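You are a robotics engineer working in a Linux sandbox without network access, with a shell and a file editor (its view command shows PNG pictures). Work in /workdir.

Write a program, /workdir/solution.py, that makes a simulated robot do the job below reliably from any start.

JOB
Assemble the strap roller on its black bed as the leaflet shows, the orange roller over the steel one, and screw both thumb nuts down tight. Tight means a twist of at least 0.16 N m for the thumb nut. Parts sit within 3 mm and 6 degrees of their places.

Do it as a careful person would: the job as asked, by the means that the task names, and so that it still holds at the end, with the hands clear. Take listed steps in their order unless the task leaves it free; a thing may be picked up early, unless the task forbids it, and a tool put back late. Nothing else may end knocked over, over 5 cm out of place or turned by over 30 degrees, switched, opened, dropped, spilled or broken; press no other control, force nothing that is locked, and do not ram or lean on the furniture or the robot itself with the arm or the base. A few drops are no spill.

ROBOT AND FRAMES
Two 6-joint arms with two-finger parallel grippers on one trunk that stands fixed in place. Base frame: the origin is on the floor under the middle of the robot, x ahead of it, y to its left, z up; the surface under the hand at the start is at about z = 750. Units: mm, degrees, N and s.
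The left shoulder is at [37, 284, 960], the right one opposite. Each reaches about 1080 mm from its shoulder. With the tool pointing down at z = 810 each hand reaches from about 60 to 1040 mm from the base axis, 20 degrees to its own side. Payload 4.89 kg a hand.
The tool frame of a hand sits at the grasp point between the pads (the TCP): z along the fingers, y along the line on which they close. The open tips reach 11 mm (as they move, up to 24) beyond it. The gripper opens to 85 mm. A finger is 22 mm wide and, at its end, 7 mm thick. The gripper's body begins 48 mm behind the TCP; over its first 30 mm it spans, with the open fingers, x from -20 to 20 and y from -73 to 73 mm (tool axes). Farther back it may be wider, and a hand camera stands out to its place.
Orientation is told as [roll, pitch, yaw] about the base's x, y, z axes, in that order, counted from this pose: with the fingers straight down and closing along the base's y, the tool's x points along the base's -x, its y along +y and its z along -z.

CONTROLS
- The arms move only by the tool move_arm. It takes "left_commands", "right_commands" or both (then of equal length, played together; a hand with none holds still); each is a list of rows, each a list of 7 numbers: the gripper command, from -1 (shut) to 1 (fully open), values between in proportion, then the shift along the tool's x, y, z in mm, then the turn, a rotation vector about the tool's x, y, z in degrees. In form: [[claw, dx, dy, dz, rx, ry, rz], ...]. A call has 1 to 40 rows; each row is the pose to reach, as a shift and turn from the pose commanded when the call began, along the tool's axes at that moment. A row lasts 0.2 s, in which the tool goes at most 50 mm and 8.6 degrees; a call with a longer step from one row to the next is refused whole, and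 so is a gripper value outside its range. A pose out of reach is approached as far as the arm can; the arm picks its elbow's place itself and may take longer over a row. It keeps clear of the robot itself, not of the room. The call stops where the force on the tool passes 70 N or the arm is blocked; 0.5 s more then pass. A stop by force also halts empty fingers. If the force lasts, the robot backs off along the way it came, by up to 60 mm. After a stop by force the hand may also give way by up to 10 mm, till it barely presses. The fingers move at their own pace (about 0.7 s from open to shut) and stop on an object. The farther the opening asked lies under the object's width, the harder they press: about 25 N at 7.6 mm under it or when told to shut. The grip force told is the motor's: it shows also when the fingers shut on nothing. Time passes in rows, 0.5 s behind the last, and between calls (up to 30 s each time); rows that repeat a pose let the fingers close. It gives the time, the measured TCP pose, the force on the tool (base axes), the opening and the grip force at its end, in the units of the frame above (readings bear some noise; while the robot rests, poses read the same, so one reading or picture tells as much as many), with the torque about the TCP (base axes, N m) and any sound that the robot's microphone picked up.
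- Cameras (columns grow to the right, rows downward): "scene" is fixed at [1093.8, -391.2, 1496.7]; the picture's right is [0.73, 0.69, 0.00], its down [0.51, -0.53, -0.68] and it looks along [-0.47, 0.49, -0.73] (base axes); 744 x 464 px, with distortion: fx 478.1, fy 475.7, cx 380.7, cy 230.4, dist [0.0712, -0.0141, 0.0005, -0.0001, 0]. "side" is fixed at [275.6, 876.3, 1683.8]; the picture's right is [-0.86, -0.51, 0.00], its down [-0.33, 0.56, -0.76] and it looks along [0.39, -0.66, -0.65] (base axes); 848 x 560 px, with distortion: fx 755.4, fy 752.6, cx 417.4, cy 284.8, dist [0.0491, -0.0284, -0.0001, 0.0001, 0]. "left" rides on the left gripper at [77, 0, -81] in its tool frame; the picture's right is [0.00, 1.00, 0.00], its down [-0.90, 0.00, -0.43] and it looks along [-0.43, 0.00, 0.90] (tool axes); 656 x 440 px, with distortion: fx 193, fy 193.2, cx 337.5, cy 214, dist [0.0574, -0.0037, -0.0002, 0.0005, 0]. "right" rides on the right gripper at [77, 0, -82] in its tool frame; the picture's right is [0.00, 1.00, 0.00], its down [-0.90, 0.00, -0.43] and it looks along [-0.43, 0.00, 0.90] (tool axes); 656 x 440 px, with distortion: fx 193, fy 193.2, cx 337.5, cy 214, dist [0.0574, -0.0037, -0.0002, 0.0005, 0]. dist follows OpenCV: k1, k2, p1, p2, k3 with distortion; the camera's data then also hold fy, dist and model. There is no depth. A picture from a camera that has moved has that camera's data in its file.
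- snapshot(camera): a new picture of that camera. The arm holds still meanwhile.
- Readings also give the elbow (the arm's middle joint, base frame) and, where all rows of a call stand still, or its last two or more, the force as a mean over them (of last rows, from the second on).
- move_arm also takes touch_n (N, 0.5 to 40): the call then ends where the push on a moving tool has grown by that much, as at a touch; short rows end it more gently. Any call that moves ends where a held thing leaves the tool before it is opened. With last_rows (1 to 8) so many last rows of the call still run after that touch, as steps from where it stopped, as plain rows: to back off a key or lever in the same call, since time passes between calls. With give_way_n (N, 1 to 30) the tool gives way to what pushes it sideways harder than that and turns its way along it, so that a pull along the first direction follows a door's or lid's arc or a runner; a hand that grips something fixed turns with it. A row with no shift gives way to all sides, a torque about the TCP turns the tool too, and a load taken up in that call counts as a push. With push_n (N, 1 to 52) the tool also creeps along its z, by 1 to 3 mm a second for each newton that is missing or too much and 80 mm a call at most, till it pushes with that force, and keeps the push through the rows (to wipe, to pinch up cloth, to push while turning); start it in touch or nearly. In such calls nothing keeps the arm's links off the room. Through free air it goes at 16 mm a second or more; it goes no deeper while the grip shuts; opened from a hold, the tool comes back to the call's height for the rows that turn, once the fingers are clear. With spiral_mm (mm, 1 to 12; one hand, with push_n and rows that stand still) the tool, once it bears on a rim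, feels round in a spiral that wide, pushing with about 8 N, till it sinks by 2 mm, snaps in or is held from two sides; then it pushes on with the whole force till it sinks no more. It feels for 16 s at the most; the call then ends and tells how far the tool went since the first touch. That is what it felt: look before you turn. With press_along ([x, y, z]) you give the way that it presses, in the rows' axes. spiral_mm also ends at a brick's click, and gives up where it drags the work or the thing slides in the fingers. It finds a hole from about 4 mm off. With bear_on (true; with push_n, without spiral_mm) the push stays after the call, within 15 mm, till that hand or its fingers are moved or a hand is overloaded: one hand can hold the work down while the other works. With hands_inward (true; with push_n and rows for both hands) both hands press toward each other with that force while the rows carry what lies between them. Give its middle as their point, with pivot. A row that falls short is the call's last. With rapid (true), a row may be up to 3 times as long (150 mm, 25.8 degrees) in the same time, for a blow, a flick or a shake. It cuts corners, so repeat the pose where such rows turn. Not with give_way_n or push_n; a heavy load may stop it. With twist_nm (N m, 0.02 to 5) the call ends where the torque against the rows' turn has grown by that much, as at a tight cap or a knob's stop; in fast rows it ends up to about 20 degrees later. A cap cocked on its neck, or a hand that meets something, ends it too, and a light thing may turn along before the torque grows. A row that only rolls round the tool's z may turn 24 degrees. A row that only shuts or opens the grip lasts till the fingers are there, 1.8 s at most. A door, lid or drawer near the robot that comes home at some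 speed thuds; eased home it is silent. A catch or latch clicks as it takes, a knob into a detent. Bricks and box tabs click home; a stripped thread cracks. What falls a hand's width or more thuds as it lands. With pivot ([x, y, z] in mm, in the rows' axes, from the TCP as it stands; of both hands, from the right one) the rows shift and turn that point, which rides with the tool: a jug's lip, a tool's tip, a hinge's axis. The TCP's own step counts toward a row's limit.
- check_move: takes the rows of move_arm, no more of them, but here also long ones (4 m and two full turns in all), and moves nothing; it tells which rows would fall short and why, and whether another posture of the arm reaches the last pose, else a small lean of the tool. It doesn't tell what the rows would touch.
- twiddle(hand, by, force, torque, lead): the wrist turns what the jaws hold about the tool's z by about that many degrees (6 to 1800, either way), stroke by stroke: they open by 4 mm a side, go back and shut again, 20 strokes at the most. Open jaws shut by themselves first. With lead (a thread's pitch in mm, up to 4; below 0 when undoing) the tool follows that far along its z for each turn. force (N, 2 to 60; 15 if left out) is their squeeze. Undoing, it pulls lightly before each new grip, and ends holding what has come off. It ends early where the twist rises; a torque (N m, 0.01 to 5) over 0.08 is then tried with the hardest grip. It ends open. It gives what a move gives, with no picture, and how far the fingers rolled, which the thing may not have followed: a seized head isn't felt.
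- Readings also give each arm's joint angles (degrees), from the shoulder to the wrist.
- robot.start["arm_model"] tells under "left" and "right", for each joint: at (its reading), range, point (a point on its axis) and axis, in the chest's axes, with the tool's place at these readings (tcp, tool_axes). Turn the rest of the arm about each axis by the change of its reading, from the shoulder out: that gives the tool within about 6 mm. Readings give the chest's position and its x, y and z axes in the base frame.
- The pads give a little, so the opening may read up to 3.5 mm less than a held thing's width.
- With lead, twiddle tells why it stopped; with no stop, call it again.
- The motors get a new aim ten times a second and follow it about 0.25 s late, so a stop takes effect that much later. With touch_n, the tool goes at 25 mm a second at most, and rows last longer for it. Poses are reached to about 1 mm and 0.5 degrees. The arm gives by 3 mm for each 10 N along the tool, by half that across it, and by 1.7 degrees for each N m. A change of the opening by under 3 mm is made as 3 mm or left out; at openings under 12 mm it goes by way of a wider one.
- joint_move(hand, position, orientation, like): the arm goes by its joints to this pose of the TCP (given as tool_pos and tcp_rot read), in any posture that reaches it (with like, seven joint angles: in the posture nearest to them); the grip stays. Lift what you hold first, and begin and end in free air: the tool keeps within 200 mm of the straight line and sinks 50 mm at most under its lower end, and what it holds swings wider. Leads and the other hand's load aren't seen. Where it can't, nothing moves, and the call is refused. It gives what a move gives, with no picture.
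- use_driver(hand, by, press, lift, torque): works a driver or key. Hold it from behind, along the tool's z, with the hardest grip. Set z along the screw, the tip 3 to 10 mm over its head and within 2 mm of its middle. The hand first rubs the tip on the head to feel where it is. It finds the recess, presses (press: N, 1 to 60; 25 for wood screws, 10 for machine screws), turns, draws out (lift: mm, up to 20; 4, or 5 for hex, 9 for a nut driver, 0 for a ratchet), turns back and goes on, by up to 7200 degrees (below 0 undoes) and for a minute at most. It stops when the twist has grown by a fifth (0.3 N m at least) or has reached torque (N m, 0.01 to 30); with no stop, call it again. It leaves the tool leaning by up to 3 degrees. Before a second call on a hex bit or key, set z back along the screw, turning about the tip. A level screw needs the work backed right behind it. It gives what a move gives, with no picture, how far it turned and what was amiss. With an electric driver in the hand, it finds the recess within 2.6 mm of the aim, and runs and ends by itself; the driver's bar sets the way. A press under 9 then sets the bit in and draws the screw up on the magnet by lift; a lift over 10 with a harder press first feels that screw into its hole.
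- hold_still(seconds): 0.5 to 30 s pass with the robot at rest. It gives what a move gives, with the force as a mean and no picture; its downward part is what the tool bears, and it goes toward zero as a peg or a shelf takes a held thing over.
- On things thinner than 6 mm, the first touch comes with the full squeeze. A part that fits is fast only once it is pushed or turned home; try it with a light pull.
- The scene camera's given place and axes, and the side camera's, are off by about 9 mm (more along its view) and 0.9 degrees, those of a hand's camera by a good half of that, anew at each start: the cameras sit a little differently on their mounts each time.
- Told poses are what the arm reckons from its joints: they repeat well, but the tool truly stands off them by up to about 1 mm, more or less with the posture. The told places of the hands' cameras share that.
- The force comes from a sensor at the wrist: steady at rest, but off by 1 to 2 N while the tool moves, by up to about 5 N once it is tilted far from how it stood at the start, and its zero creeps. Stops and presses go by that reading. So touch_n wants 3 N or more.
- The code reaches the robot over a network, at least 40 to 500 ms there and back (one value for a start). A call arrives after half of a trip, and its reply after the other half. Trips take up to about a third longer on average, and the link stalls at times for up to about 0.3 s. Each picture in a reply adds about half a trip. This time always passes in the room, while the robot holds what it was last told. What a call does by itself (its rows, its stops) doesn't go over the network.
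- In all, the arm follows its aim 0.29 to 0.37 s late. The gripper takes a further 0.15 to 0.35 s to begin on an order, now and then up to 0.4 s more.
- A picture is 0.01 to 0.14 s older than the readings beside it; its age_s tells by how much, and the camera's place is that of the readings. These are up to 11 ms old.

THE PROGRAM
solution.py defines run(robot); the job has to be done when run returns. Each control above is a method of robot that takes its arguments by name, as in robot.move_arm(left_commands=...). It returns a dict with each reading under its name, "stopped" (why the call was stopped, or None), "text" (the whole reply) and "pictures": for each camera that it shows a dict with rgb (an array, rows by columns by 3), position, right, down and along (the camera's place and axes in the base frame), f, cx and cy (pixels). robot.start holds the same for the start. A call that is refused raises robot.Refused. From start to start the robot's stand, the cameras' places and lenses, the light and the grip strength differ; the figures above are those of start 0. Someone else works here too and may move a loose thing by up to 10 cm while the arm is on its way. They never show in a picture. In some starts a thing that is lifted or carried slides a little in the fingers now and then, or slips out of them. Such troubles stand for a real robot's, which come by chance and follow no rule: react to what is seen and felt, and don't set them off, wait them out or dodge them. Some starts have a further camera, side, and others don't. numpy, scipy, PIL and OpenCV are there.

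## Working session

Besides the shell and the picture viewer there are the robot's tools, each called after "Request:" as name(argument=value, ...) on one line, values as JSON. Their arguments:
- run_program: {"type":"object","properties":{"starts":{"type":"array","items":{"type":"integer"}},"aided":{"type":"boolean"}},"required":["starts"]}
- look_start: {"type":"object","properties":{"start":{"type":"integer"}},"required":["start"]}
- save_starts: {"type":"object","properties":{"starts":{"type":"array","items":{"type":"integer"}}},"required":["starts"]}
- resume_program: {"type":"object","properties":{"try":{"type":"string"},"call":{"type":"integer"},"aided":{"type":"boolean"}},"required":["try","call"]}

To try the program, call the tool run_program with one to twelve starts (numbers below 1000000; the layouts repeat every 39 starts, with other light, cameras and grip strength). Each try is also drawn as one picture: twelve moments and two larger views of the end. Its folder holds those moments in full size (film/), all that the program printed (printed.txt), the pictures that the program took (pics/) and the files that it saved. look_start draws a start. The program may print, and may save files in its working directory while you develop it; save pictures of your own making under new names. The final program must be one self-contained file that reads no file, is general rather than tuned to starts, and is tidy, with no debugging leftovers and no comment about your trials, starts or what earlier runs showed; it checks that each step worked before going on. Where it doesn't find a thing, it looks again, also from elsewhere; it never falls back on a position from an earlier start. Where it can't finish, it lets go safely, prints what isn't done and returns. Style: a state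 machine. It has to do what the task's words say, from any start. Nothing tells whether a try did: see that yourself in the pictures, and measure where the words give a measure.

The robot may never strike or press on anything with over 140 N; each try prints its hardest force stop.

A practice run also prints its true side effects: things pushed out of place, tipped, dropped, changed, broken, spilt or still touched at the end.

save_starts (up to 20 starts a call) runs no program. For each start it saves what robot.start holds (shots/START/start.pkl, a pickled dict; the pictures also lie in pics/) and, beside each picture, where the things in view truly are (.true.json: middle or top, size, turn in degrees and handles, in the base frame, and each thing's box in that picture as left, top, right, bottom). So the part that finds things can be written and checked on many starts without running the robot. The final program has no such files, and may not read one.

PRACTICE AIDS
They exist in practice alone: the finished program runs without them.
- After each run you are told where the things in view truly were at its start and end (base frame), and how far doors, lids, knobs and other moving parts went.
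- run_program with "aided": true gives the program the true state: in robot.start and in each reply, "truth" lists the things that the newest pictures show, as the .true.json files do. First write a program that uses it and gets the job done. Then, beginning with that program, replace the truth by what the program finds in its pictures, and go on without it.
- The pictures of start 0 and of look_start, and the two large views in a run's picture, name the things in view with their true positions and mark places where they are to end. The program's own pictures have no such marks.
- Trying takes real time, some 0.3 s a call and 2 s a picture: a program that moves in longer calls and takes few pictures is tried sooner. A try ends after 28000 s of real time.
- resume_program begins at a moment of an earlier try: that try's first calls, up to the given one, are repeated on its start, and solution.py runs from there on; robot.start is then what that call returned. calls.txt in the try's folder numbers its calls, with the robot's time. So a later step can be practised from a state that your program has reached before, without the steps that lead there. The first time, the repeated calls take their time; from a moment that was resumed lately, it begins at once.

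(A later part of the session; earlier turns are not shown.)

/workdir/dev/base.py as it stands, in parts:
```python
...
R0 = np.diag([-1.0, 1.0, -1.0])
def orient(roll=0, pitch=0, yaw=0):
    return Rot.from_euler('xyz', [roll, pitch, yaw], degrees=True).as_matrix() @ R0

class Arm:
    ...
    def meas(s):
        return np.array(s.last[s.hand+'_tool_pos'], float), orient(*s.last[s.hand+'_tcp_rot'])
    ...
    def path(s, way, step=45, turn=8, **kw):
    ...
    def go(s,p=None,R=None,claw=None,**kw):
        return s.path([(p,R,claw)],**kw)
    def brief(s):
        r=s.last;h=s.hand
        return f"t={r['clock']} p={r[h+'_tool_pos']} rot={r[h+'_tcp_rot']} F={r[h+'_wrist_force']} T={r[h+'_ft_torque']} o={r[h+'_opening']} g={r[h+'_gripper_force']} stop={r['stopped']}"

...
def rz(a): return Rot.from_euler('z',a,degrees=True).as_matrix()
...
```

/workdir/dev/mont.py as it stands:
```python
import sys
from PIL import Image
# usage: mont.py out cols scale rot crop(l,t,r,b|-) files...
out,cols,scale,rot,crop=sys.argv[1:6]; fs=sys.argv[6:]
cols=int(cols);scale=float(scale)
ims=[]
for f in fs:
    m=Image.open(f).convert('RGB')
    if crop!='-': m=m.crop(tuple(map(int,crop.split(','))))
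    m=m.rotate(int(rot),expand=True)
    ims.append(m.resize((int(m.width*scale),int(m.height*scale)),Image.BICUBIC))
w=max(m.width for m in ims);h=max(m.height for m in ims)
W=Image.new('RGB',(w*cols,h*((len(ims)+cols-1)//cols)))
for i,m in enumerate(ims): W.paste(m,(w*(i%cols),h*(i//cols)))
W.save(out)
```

View /workdir/v/a.png

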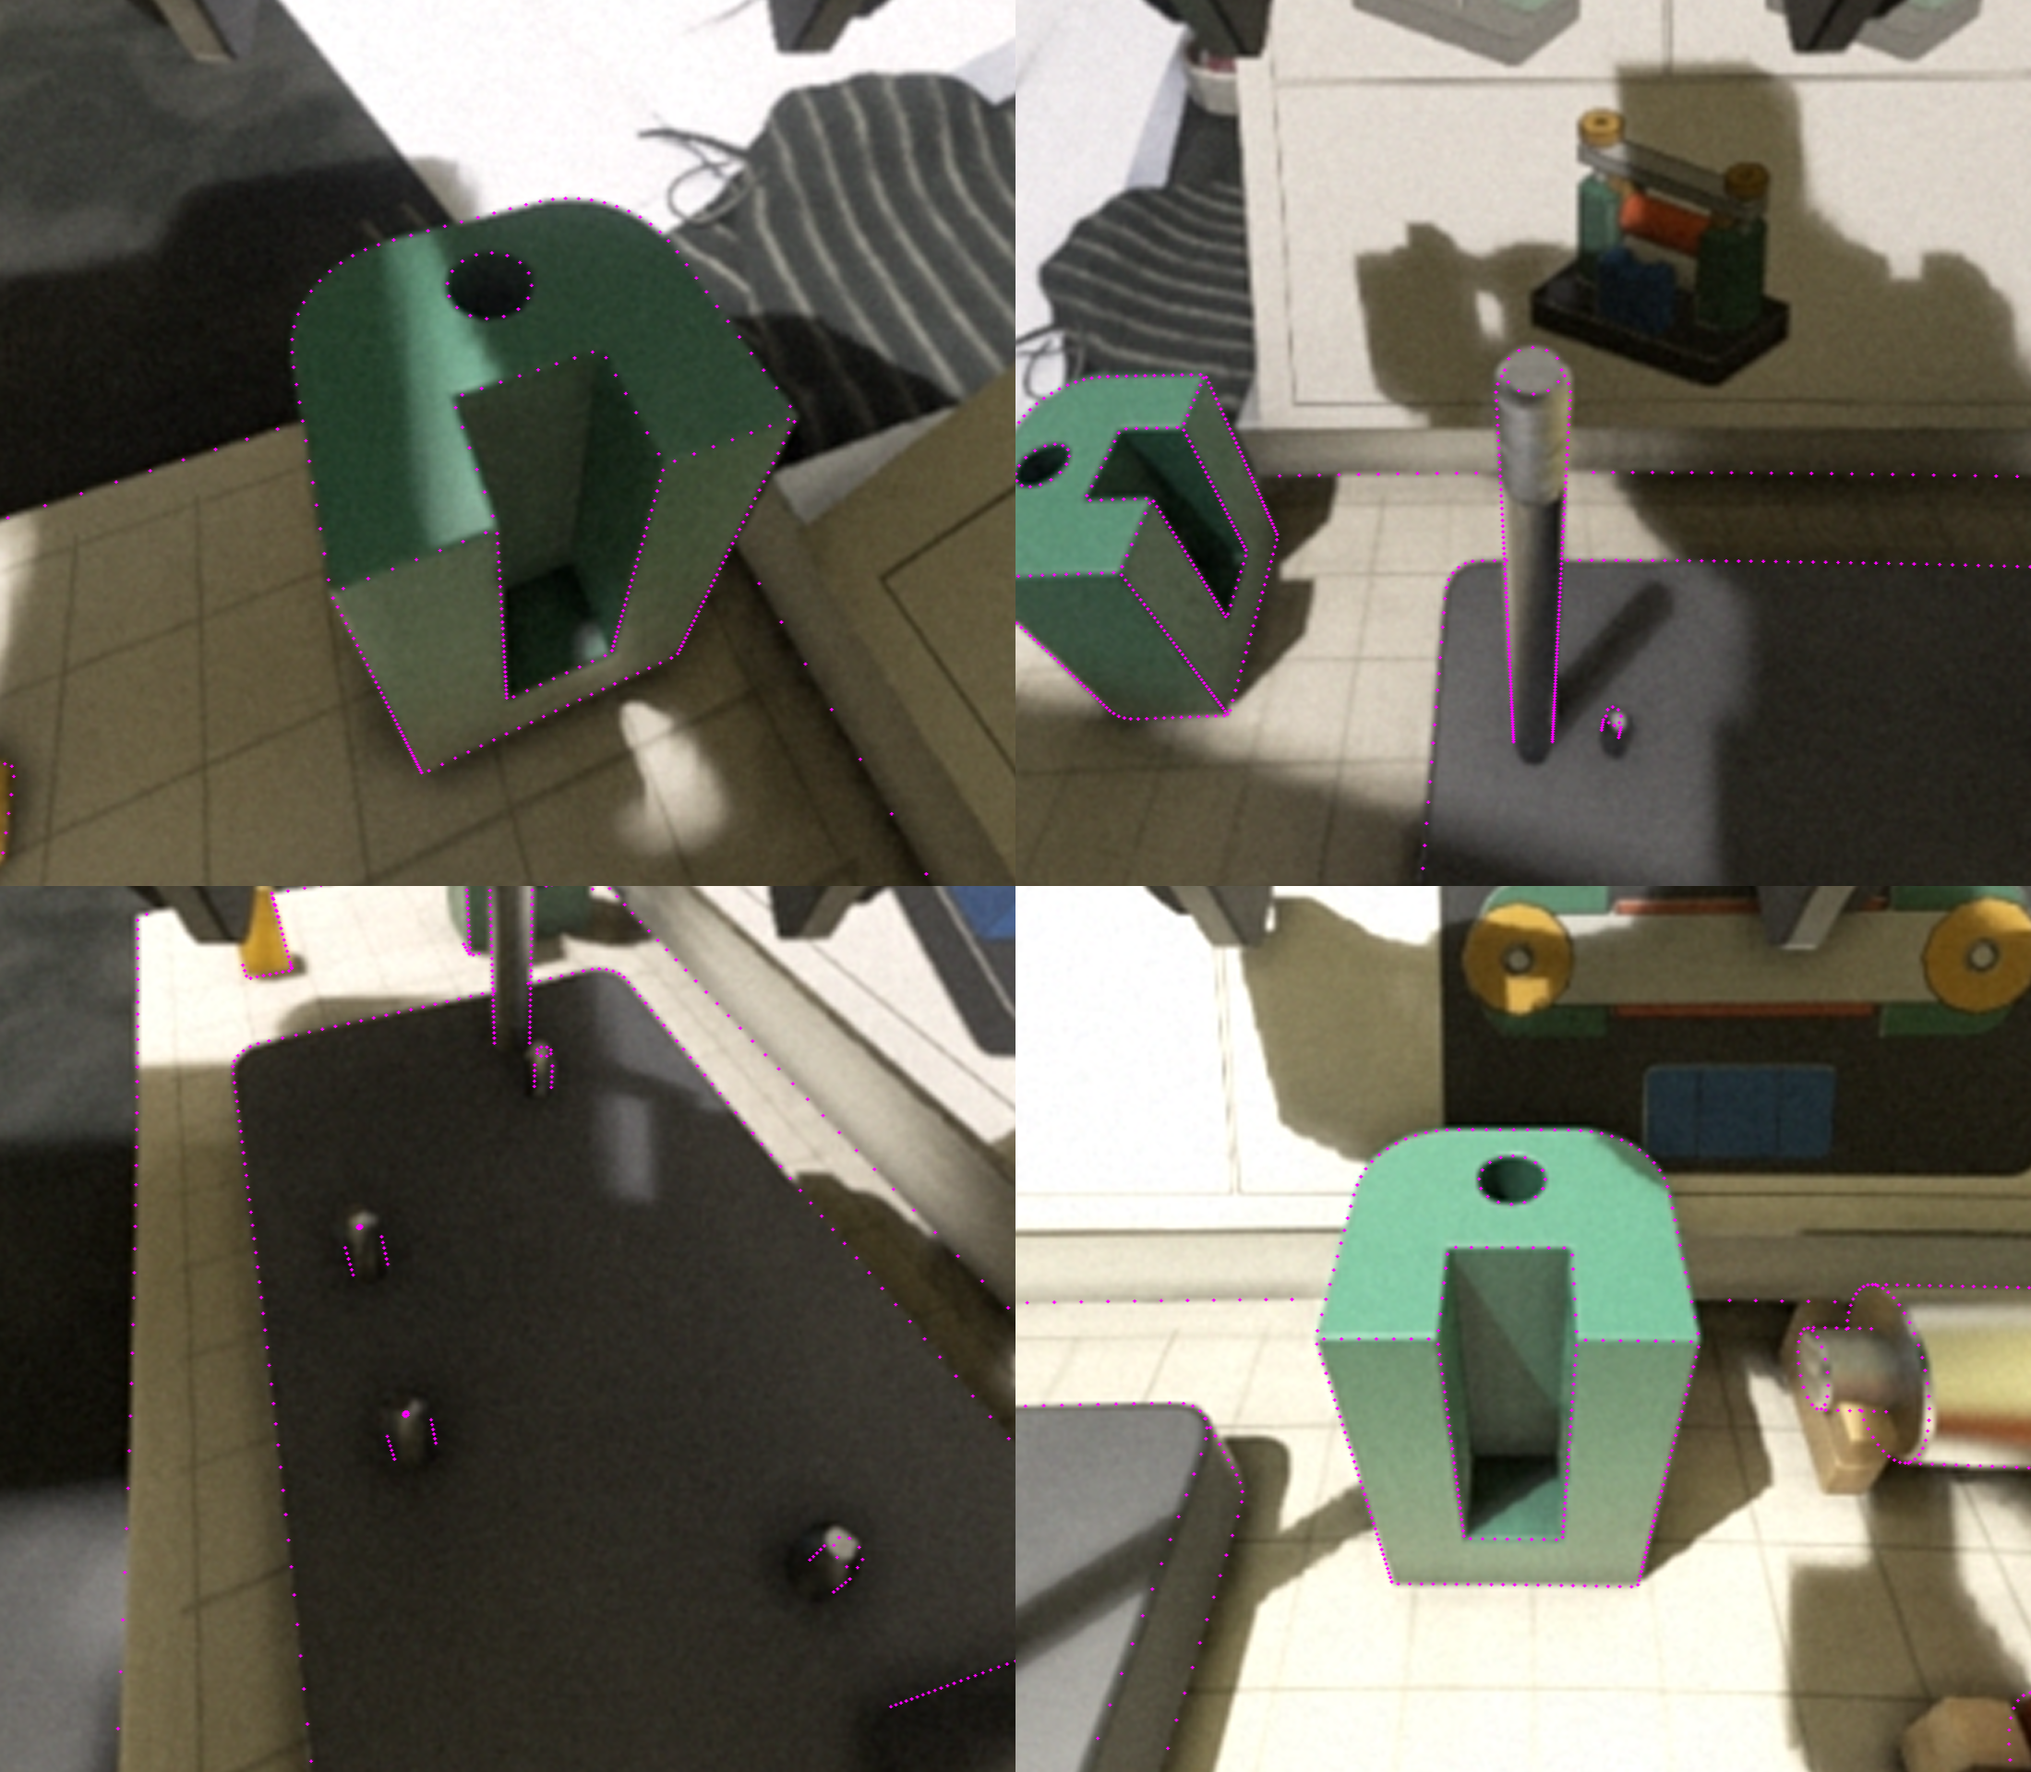

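```bash
cd /workdir; cat dev/base.py > solution.py; cat >> solution.py <<'EOF'

def run(robot):
    L=Arm(robot,'left'); A=Arm(robot,'right'); b=np.array([760,55,774.]); shots=[]
    def cl(w): return 2*w/85-1
    def snap(a,name): shots.append((a.hand,name,robot.snapshot(camera=a.hand)['pictures'][a.hand],a.meas()))
    def rep(a,tag):
        m=a.meas(); print(tag,np.round(m[0]-a.p,1),np.round(np.degrees(Rot.from_matrix(m[1]@a.R.T).as_rotvec()),2),a.brief().split('F=')[1], a.last['clock'])
    A.go([450,-450,1050]); L.go([700,200,1000]); rep(L,'big')
    for i in range(3): L.path([(None,None,None)]*3); rep(L,'still')
    L.last=robot.hold_still(seconds=2); rep(L,'hold')
    for d in [(.3,0,0)]*4+[(-.3,0,0)]*3+[(0,1,0)]*3+[(0,-1,0)]*2+[(0,0,-5)]*3+[(0,0,-30)]+[(30,0,0),(-30,0,0)]:
        L.path([(L.p+d,None,None),(None,None,None)]); rep(L,str(d))
    for w in(70,56,40,24,14,0,85):
        L.go(None,None,cl(w)); rep(L,f'w{w}'); snap(L,f'w{w}')
    # undersides
    L.go([560,130,880],rz(-90)@orient(0,-75,0))
    for name,p,yaw,w in [('cheek',[45-5,-132,70],0,42),('guide',[-30,-380,45],90,52),('nut',[57,-390,26],0,29),('bridge',[-55,-245,33],90,24)]:
        p=b+p; R=orient(0,0,yaw)
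        A.path([([*A.p[:2],1000],None,None),([*p[:2],1000],R,cl(w+16)),(p+[0,0,40],None,None)]); A.go(p,step=10); rep(A,name+' at')
        A.go(None,None,-1); rep(A,name+' shut'); snap(A,name)
        A.go(p+[0,0,30],step=10); A.go([*p[:2],1000]); rep(A,name+' up')
        Rs=rz(70)@orient(0,-65,0)
        A.go([600,-110 if name!='bridge' else -100,1000],R); A.go([570,-100 if name=='cheek' else -70,940],Rs); rep(A,name+' show'); snap(L,name+' under'); snap(A,name+' held')
        A.go([600,-110,1000],R); A.path([([*p[:2],1000],R,None),(p+[0,0,20],None,None)]); A.go(p+[0,0,-2],step=2,touch_n=4); rep(A,name+' down'); print(A.last['text'][-300:])
        A.go(None,None,cl(w+16)); A.go(p+[0,0,60])
    pickle.dump(shots,open('shots.pkl','wb'))
    A.go([500,-450,1050]); L.go([560,200,1050],R0)
    L.go([b[0]-80,b[1]+40,900],orient(0,0,90),-1); L.go([b[0]-80,b[1]+40,774+35]); rep(L,'push0')
    L.go([b[0]-45,b[1]+40,774+35],step=1,touch_n=25); rep(L,'push'); L.go([b[0]-80,b[1]+40,774+35]); L.go([b[0]-80,b[1]+40,950]); snap(L,'end')
EOF
```

```text
(no output)
```

Request:
run_program(starts=[2], aided=true)

```text
start 2: the program crashed; ended at 125 s after 82 calls; force stops 0; side effects: sr cheek1 on the floor; picture: runs/006_start2/film.png
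truly, at the start (base frame, mm): slotted cheek middle [805.0, 205.0, 811.0], turned 90.0 degrees; brass pressure pad middle [723.0, 205.0, 788.0], turned -90.0 degrees; slotted cheek middle [805.0, -77.0, 811.0], turned 0.0 degrees; brass pressure pad middle [723.0, -72.0, 788.0], turned -90.0 degrees; steel roller middle [817.0, -180.0, 793.0], turned -166.0 degrees; rubber roller middle [757.0, -180.0, 793.0], turned -166.0 degrees; bridge bar middle [705.0, -190.0, 788.0], turned -90.0 degrees; strap guide middle [730.0, -325.0, 797.0], turned 0.0 degrees; thumb nut middle [817.0, -275.0, 782.0], turned -90.0 degrees; thumb nut middle [817.0, -335.0, 782.0], turned -90.0 degrees; roller bed middle [760.0, 55.0, 846.0], turned -90.0 degrees; cream project board middle [857.0, -60.0, 774.0], turned -90.0 degrees; slanted cloth offcut middle [939.0, -323.0, 751.0], its own corners [[932.0, -256.0, 753.0], [906.0, -361.0, 753.0], [1006.0, -364.0, 752.0], [972.0, -282.0, 750.0]], 100% lying open; leaflet middle [937.0, -20.0, 932.0], turned -90.0 degrees
truly, at the end (base frame, mm): slotted cheek middle [805.0, 205.0, 811.0], turned 90.0 degrees; brass pressure pad middle [723.0, 205.0, 788.0], turned -90.0 degrees; slotted cheek middle [307.0, 94.0, 37.0], turned 116.0 degrees; brass pressure pad middle [723.0, -72.0, 788.0], turned -90.0 degrees; steel roller middle [817.0, -180.0, 793.0], turned -162.0 degrees; rubber roller middle [757.0, -180.0, 793.0], turned -162.0 degrees; bridge bar middle [705.0, -190.0, 788.0], turned -90.0 degrees; strap guide middle [602.0, -63.0, 763.0], turned 7.0 degrees; thumb nut middle [817.0, -275.0, 782.0], turned -90.0 degrees; thumb nut middle [902.0, -288.0, 764.0], turned -47.0 degrees; slanted cloth offcut middle [941.0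, -322.0, 751.0], its own corners [[936.0, -255.0, 752.0], [906.0, -358.0, 753.0], [1006.0, -366.0, 752.0], [975.0, -283.0, 750.0]], 100% lying open; roller bed middle [760.0, 55.0, 846.0], turned -90.0 degrees; cream project board middle [857.0, -60.0, 774.0], turned -90.0 degrees; wide cloth panel middle [1043.0, -224.0, 751.0], its own corners [[939.0, -145.0, 750.0], [1009.0, -364.0, 753.0], [1152.0, -301.0, 750.0], [1099.0, -99.0, 750.0]], 100% lying open; leaflet middle [937.0, -20.0, 932.0], turned -90.0 degrees; narrow cloth offcut middle [865.0, 271.0, 751.0], its own corners [[795.0, 325.0, 751.0], [849.0, 222.0, 752.0], [932.0, 251.0, 750.0], [934.0, 305.0, 762.0]], 100% lying open
, 1219.0]
right joints allow a turn about the tool's z of: [160.0, -190.0]
chest position: [-0.2, 0.1, 959.9]
chest axes: [[1.0, 0.0, 0.0], [0.0, 1.0, 0.0], [0.0, 0.0, 1.0]]
guide at [ 0.1  0.1 -0.1] [ 0.2 -0.   0. ] [0.2, 0.2, 0.2] T=[-0.03, 0.02, 0.01] o=67.6 g=0.0 stop=None 80.7
guide shut [ 0.2  0.1 -0.1] [ 0.2 -0.   0. ] [0.4, -0.2, 0.4] T=[0.02, 0.04, 0.0] o=52.1 g=23.8 stop=None 82.7
guide up [ 0.2  0.  -0.8] [ 0.2 -0.   0. ] [0.2, 0.1, -0.7] T=[-0.01, 0.02, -0.02] o=52.1 g=23.9 stop=None 86.0
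guide show [ 0.1  0.  -0.3] [-0.39  0.1  -0.09] [0.3, -2.1, 2.2] T=[-0.13, 0.01, 0.14] o=0.0 g=12.9 stop=None 90.6
guide down [-0.4 -0.3 -0.4] [-0.  -0.1  0. ] [-0.1, -0.3, 0.8] T=[0.04, -0.02, 0.0] o=0.0 g=12.7 stop=None 99.6
ening: 0.0
right_gripper_force: 12.7
right_joint angles: [-3.4, 36.7, 0.0, 91.5, 128.3, 89.9, -93.4]
right_elbow: [313.9, -428.0, 1300.9]
right joints allow a turn about the tool's z of: [260.0, -80.0]
chest position: [-0.2, 0.1, 959.9]
chest axes: [[1.0, 0.0, 0.0], [0.0, 1.0, 0.0], [0.0, 0.0, 1.0]]
nut at [ 0.3  0.  -0.4] [0.  0.2 0. ] [0.3, -0.1, 0.4] T=[0.01, 0.03, 0.0] o=44.7 g=0.1 stop=None 109.0
nut shut [ 0.3 -0.1 -0.2] [0.  0.1 0. ] [0.2, 0.0, 0.3] T=[0.0, 0.02, 0.01] o=30.0 g=23.1 stop=None 110.4
nut up [-0.6  0.1 -0.4] [0.  0.2 0. ] [0.7, -0.1, -0.6] T=[0.01, 0.1, -0.01] o=30.0 g=23.9 stop=None 113.7
nut show [-0.8 -0.4  0.2] [ 0.13 -0.23 -0.06] [0.5, -1.8, 1.2] T=[-0.11, 0.02, 0.15] o=30.0 g=23.7 stop=None 119.0
Traceback (most recent call last):
  File "solution.py", line 125, in run
    A.go([600,-110,1000],R); A.path([([*p[:2],1000],R,None),(p+[0,0,20],None,None)]); A.go(p+[0,0,-2],step=2,touch_n=4); rep(A,name+' down'); print(A.last['text'][-300:])
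                                                                                      ~~~~^^^^^^^^^^^^^^^^^^^^^^^^^^^^^
  File "solution.py", line 38, in go
    return s.path([(p,R,claw)],**kw)
           ~~~~~~^^^^^^^^^^^^^^^^^^^
  File "solution.py", line 30, in path
    r=s.robot.move_arm(**{s.hand+'_commands':rows},**kw)
Refused: the rows must be a list of 1 to 40 entries
```

```bash
cd /workdir; cut -c1-200 runs/006_start2/printed.txt | grep -v '^\(left\|right\|chest\)' | head -60; ls runs/006_start2/pics | grep png | tr '\n' ' '
```

```text
big [-0.2  0.  -0.2] [-0.1  0.2  0. ] [-0.2, -0.1, 0.6] T=[0.02, -0.02, -0.02] o=85.3 g=0.0 stop=None 3.6
still [-0.1  0.   0.1] [0. 0. 0.] [0.2, 0.6, 0.1] T=[-0.09, 0.02, -0.02] o=85.3 g=0.1 stop=None 5.0
still [-0.1  0.   0.2] [0. 0. 0.] [0.2, 0.7, 0.0] T=[-0.1, 0.02, -0.02] o=85.3 g=0.1 stop=None 6.4
still [-0.1  0.   0.2] [0. 0. 0.] [0.3, 0.7, 0.1] T=[-0.1, 0.03, -0.01] o=85.3 g=0.0 stop=None 7.8
hold [-0.1  0.   0.2] [0. 0. 0.] [0.2, 0.7, 0.0] T=[-0.09, 0.03, -0.01] o=85.3 g=0.1 stop=None 10.4
(0.3, 0, 0) [-0.4  0.   0.2] [0. 0. 0.] [0.0, 0.6, 0.0] T=[-0.09, 0.0, -0.02] o=85.3 g=0.1 stop=None 11.6
(0.3, 0, 0) [-0.7  0.   0.2] [0. 0. 0.] [0.2, 0.6, 0.1] T=[-0.09, 0.03, -0.01] o=85.3 g=0.1 stop=None 12.8
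(0.3, 0, 0) [ 0.3  0.2 -0.2] [0. 0. 0.] [-0.6, 0.0, 0.2] T=[-0.01, -0.07, -0.01] o=85.3 g=0.2 stop=None 14.0
(0.3, 0, 0) [ 0.   0.2 -0.2] [0. 0. 0.] [-0.4, 0.1, 0.0] T=[-0.01, -0.05, -0.01] o=85.3 g=0.0 stop=None 15.2
(-0.3, 0, 0) [ 0.3  0.2 -0.2] [0. 0. 0.] [-0.4, 0.1, 0.2] T=[-0.01, -0.05, -0.01] o=85.3 g=0.0 stop=None 16.4
(-0.3, 0, 0) [ 0.6  0.2 -0.2] [0. 0. 0.] [-0.5, 0.1, 0.1] T=[-0.01, -0.06, -0.01] o=85.3 g=0.1 stop=None 17.6
(-0.3, 0, 0) [ 0.9  0.2 -0.2] [0. 0. 0.] [-0.4, 0.1, 0.1] T=[-0.02, -0.06, -0.01] o=85.3 g=0.1 stop=None 18.8
(0, 1, 0) [-0.2 -0.1  0.2] [0. 0. 0.] [-0.4, 0.3, 0.0] T=[-0.05, -0.06, 0.0] o=85.3 g=0.1 stop=None 20.0
(0, 1, 0) [ 0.6 -0.4  0.3] [0. 0. 0.] [0.0, 0.0, 0.0] T=[0.0, 0.01, -0.01] o=85.3 g=0.0 stop=None 21.2
(0, 1, 0) [ 0.1 -0.1  0.1] [0. 0. 0.] [-0.2, -0.2, 0.0] T=[0.02, -0.04, 0.0] o=85.3 g=0.2 stop=None 22.4
(0, -1, 0) [-0.4  0.2  0.1] [0. 0. 0.] [-0.1, 0.1, 0.1] T=[0.0, -0.03, 0.0] o=85.3 g=0.0 stop=None 23.6
(0, -1, 0) [ 0.4  0.6 -0.1] [0. 0. 0.] [-0.2, 0.0, 0.2] T=[-0.01, -0.03, 0.0] o=85.3 g=0.2 stop=None 24.8
(0, 0, -5) [ 0.2  0.5 -0.2] [0. 0. 0.] [-0.4, 1.0, 1.2] T=[-0.14, -0.07, 0.01] o=85.3 g=0.0 stop=None 26.0
(0, 0, -5) [ 0.1  0.4 -0.1] [0. 0. 0.] [-0.5, 1.1, 1.2] T=[-0.16, -0.06, 0.01] o=85.3 g=0.1 stop=None 27.2
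(0, 0, -5) [ 0.1  0.5 -0.3] [0. 0. 0.] [-1.0, 0.3, -0.1] T=[-0.04, -0.15, 0.01] o=85.3 g=0.1 stop=None 28.4
(0, 0, -30) [0.1 0.3 0.5] [0. 0. 0.] [-0.9, -0.1, 0.4] T=[0.02, -0.14, 0.01] o=85.3 g=0.1 stop=None 29.6
(30, 0, 0) [-0.3  0.   0.1] [0. 0. 0.] [-0.3, 0.0, 0.0] T=[0.0, -0.03, -0.01] o=85.3 g=0.1 stop=None 30.8
(-30, 0, 0) [-0.2 -0.2  0.1] [ 0.  -0.1  0. ] [0.2, 0.2, 0.1] T=[-0.01, 0.02, -0.01] o=85.3 g=0.1 stop=None 32.0
w70 [-0.2 -0.2  0.2] [ 0.  -0.1  0. ] [0.2, 0.0, 0.1] T=[0.02, 0.01, -0.01] o=70.3 g=0.0 stop=None 33.4
w56 [-0.2 -0.2  0.2] [0. 0. 0.] [0.1, 0.2, 0.3] T=[-0.01, 0.0, -0.01] o=56.5 g=0.0 stop=None 35.1
w40 [-0.2 -0.2  0.2] [0. 0. 0.] [0.2, 0.0, 0.1] T=[0.02, 0.02, -0.01] o=40.3 g=0.0 stop=None 36.7
w24 [-0.2 -0.2  0.2] [0. 0. 0.] [0.1, 0.0, 0.4] T=[0.02, 0.0, -0.01] o=24.4 g=0.0 stop=None 38.4
w14 [-0.2 -0.2  0.2] [0. 0. 0.] [0.2, 0.1, 0.4] T=[0.01, 0.01, 0.0] o=14.1 g=0.1 stop=None 39.8
w0 [-0.2 -0.2  0.2] [0. 0. 0.] [0.2, 0.1, 0.2] T=[0.01, 0.01, 0.0] o=0.0 g=18.2 stop=None 41.5
w85 [-0.2 -0.2  0.2] [0. 0. 0.] [0.2, 0.0, 0.1] T=[0.03, 0.01, -0.01] o=85.3 g=0.0 stop=None 43.5
cheek at [ 0.   0.1 -0.3] [0. 0. 0.] [0.3, -0.1, 0.8] T=[0.01, 0.05, 0.01] o=58.4 g=0.0 stop=None 53.2
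cheek shut [-0.1  0.1 -0.1] [0.1 0.  0. ] [0.1, 0.1, 0.8] T=[0.02, 0.02, 0.01] o=42.0 g=23.5 stop=None 55.2
cheek up [0.1 0.1 0.3] [ 0.1  0.1 -0. ] [0.2, 0.0, -2.2] T=[0.01, 0.03, -0.01] o=42.0 g=23.8 stop=None 58.2
cheek show [0. 0. 0.] [0. 0. 0.] [-0.4, -1.3, 2.1] T=[-0.06, 0.0, 0.06] o=27.5 g=1.6 stop=stopped in row 10 (right hand): the held thing left the tool; the commanded pose is now the measured one 62.6
cheek down [0.6 0.4 0. ] [ 0.1 -0.1 -0.1] [0.2, 0.2, 0.6] T=[-0.03, 0.02, 0.01] o=0.0 g=17.7 stop=None 71.5
ening: 0.0
guide at [ 0.1  0.1 -0.1] [ 0.2 -0.   0. ] [0.2, 0.2, 0.2] T=[-0.03, 0.02, 0.01] o=67.6 g=0.0 stop=None 80.7
guide shut [ 0.2  0.1 -0.1] [ 0.2 -0.   0. ] [0.4, -0.2, 0.4] T=[0.02, 0.04, 0.0] o=52.1 g=23.8 stop=None 82.7
guide up [ 0.2  0.  -0.8] [ 0.2 -0.   0. ] [0.2, 0.1, -0.7] T=[-0.01, 0.02, -0.02] o=52.1 g=23.9 stop=None 86.0
guide show [ 0.1  0.  -0.3] [-0.39  0.1  -0.09] [0.3, -2.1, 2.2] T=[-0.13, 0.01, 0.14] o=0.0 g=12.9 stop=None 90.6
guide down [-0.4 -0.3 -0.4] [-0.  -0.1  0. ] [-0.1, -0.3, 0.8] T=[0.04, -0.02, 0.0] o=0.0 g=12.7 stop=None 99.6
ening: 0.0
nut at [ 0.3  0.  -0.4] [0.  0.2 0. ] [0.3, -0.1, 0.4] T=[0.01, 0.03, 0.0] o=44.7 g=0.1 stop=None 109.0
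nut shut [ 0.3 -0.1 -0.2] [0.  0.1 0. ] [0.2, 0.0, 0.3] T=[0.0, 0.02, 0.01] o=30.0 g=23.1 stop=None 110.4
nut up [-0.6  0.1 -0.4] [0.  0.2 0. ] [0.7, -0.1, -0.6] T=[0.01, 0.1, -0.01] o=30.0 g=23.9 stop=None 113.7
nut show [-0.8 -0.4  0.2] [ 0.13 -0.23 -0.06] [0.5, -1.8, 1.2] T=[-0.11, 0.02, 0.15] o=30.0 g=23.7 stop=None 119.0
Traceback (most recent call last):
  File "solution.py", line 125, in run
    A.go([600,-110,1000],R); A.path([([*p[:2],1000],R,None),(p+[0,0,20],None,None)]); A.go(p+[0,0,-2],step=2,touch_n=4); rep(A,name+' down'); print(A.last['text'][-300:])
                                                                                      ~~~~^^^^^^^^^^^^^^^^^^^^^^^^^^^^^
  File "solution.py", line 38, in go
    return s.path([(p,R,claw)],**kw)
           ~~~~~~^^^^^^^^^^^^^^^^^^^
  File "solution.py", line 30, in path
    r=s.robot.move_arm(**{s.hand+'_commands':rows},**kw)
000_left.png 000_right.png 000_scene.png 000_side.png 031_left.png 034_left.png 036_left.png 038_left.png 040_left.png 043_left.png 045_left.png 052_right.png 058_left.png 059_right.png 071_right.png 078_left.png 079_right.png 091_right.png 097_left.png 098_right.png 
```

View /workdir/runs/006_start2/film.png

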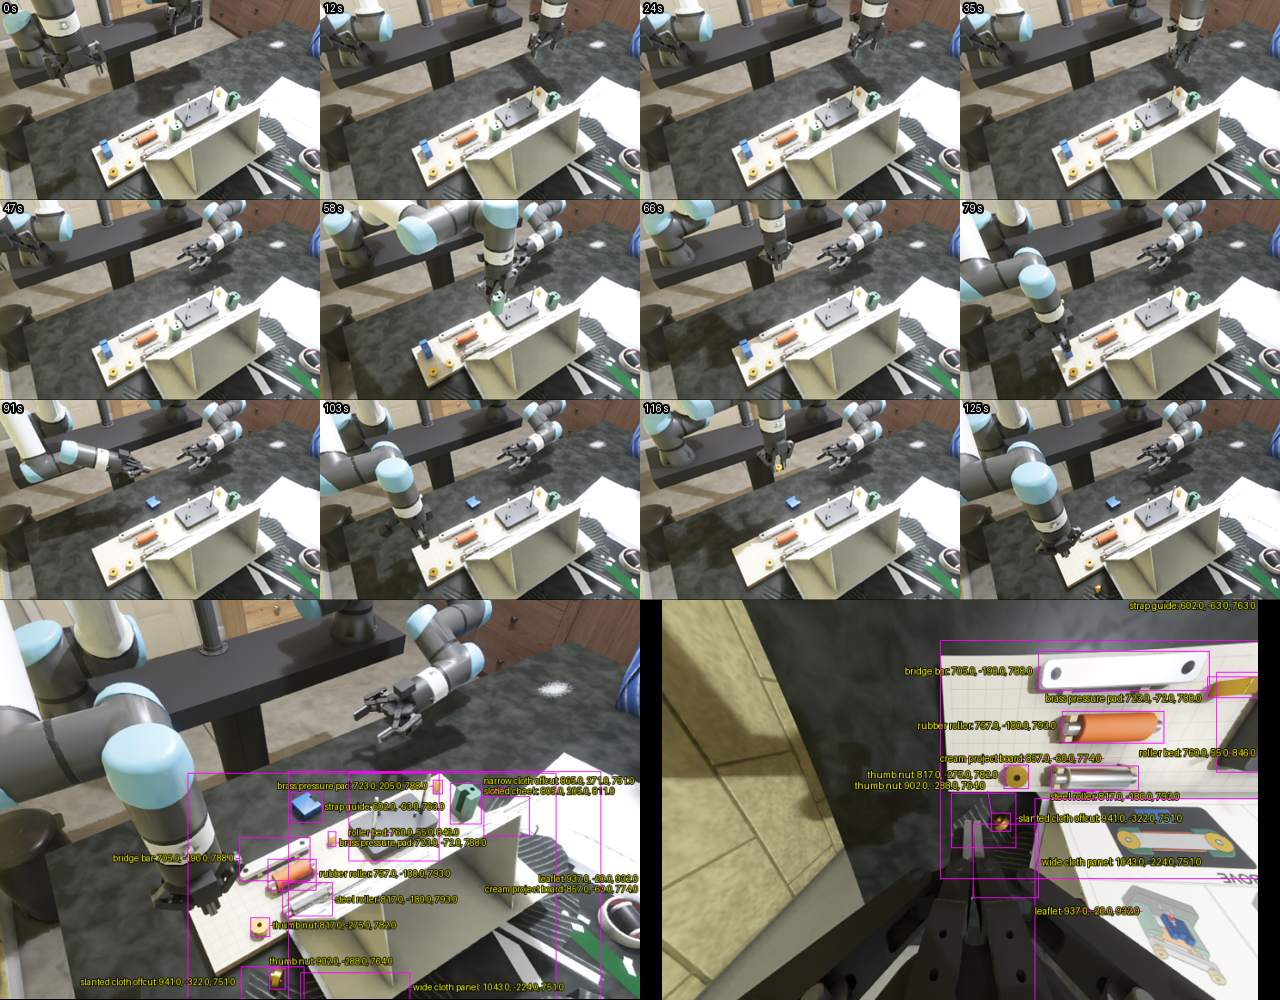

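```bash
cd /workdir; P=runs/006_start2/pics; python3 dev/mont.py v/a.png 3 2.2 180 190,120,480,380 $P/052_right.png $P/071_right.png $P/091_right.png $P/098_right.png $P/097_left.png $P/040_left.png; sed -n 38,82p runs/006_start2/calls.txt | tr '\n' ';'
```

```text
38 43.7 s snapshot;39 47.4 s move_arm;40 51.6 s move_arm;41 53.2 s move_arm;42 55.2 s move_arm;43 55.4 s snapshot;44 56.8 s move_arm;45 58.2 s move_arm;46 60.0 s move_arm;47 62.6 s move_arm;48 62.8 s snapshot;49 63.0 s snapshot;50 65.9 s move_arm;51 68.5 s move_arm;52 71.5 s move_arm;53 73.3 s move_arm;54 74.5 s move_arm;55 79.1 s move_arm;56 80.7 s move_arm;57 82.7 s move_arm;58 82.9 s snapshot;59 84.4 s move_arm;60 86.0 s move_arm;61 88.0 s move_arm;62 90.6 s move_arm;63 90.8 s snapshot;64 91.1 s snapshot;65 93.8 s move_arm;66 96.6 s move_arm;67 99.6 s move_arm;68 101.6 s move_arm;69 102.8 s move_arm;70 107.4 s move_arm;71 109.0 s move_arm;72 110.4 s move_arm;73 110.6 s snapshot;74 112.0 s move_arm;75 113.7 s move_arm;76 115.9 s move_arm;77 119.0 s move_arm;78 119.2 s snapshot;79 119.5 s snapshot;80 122.8 s move_arm;81 125.2 s move_arm;
```

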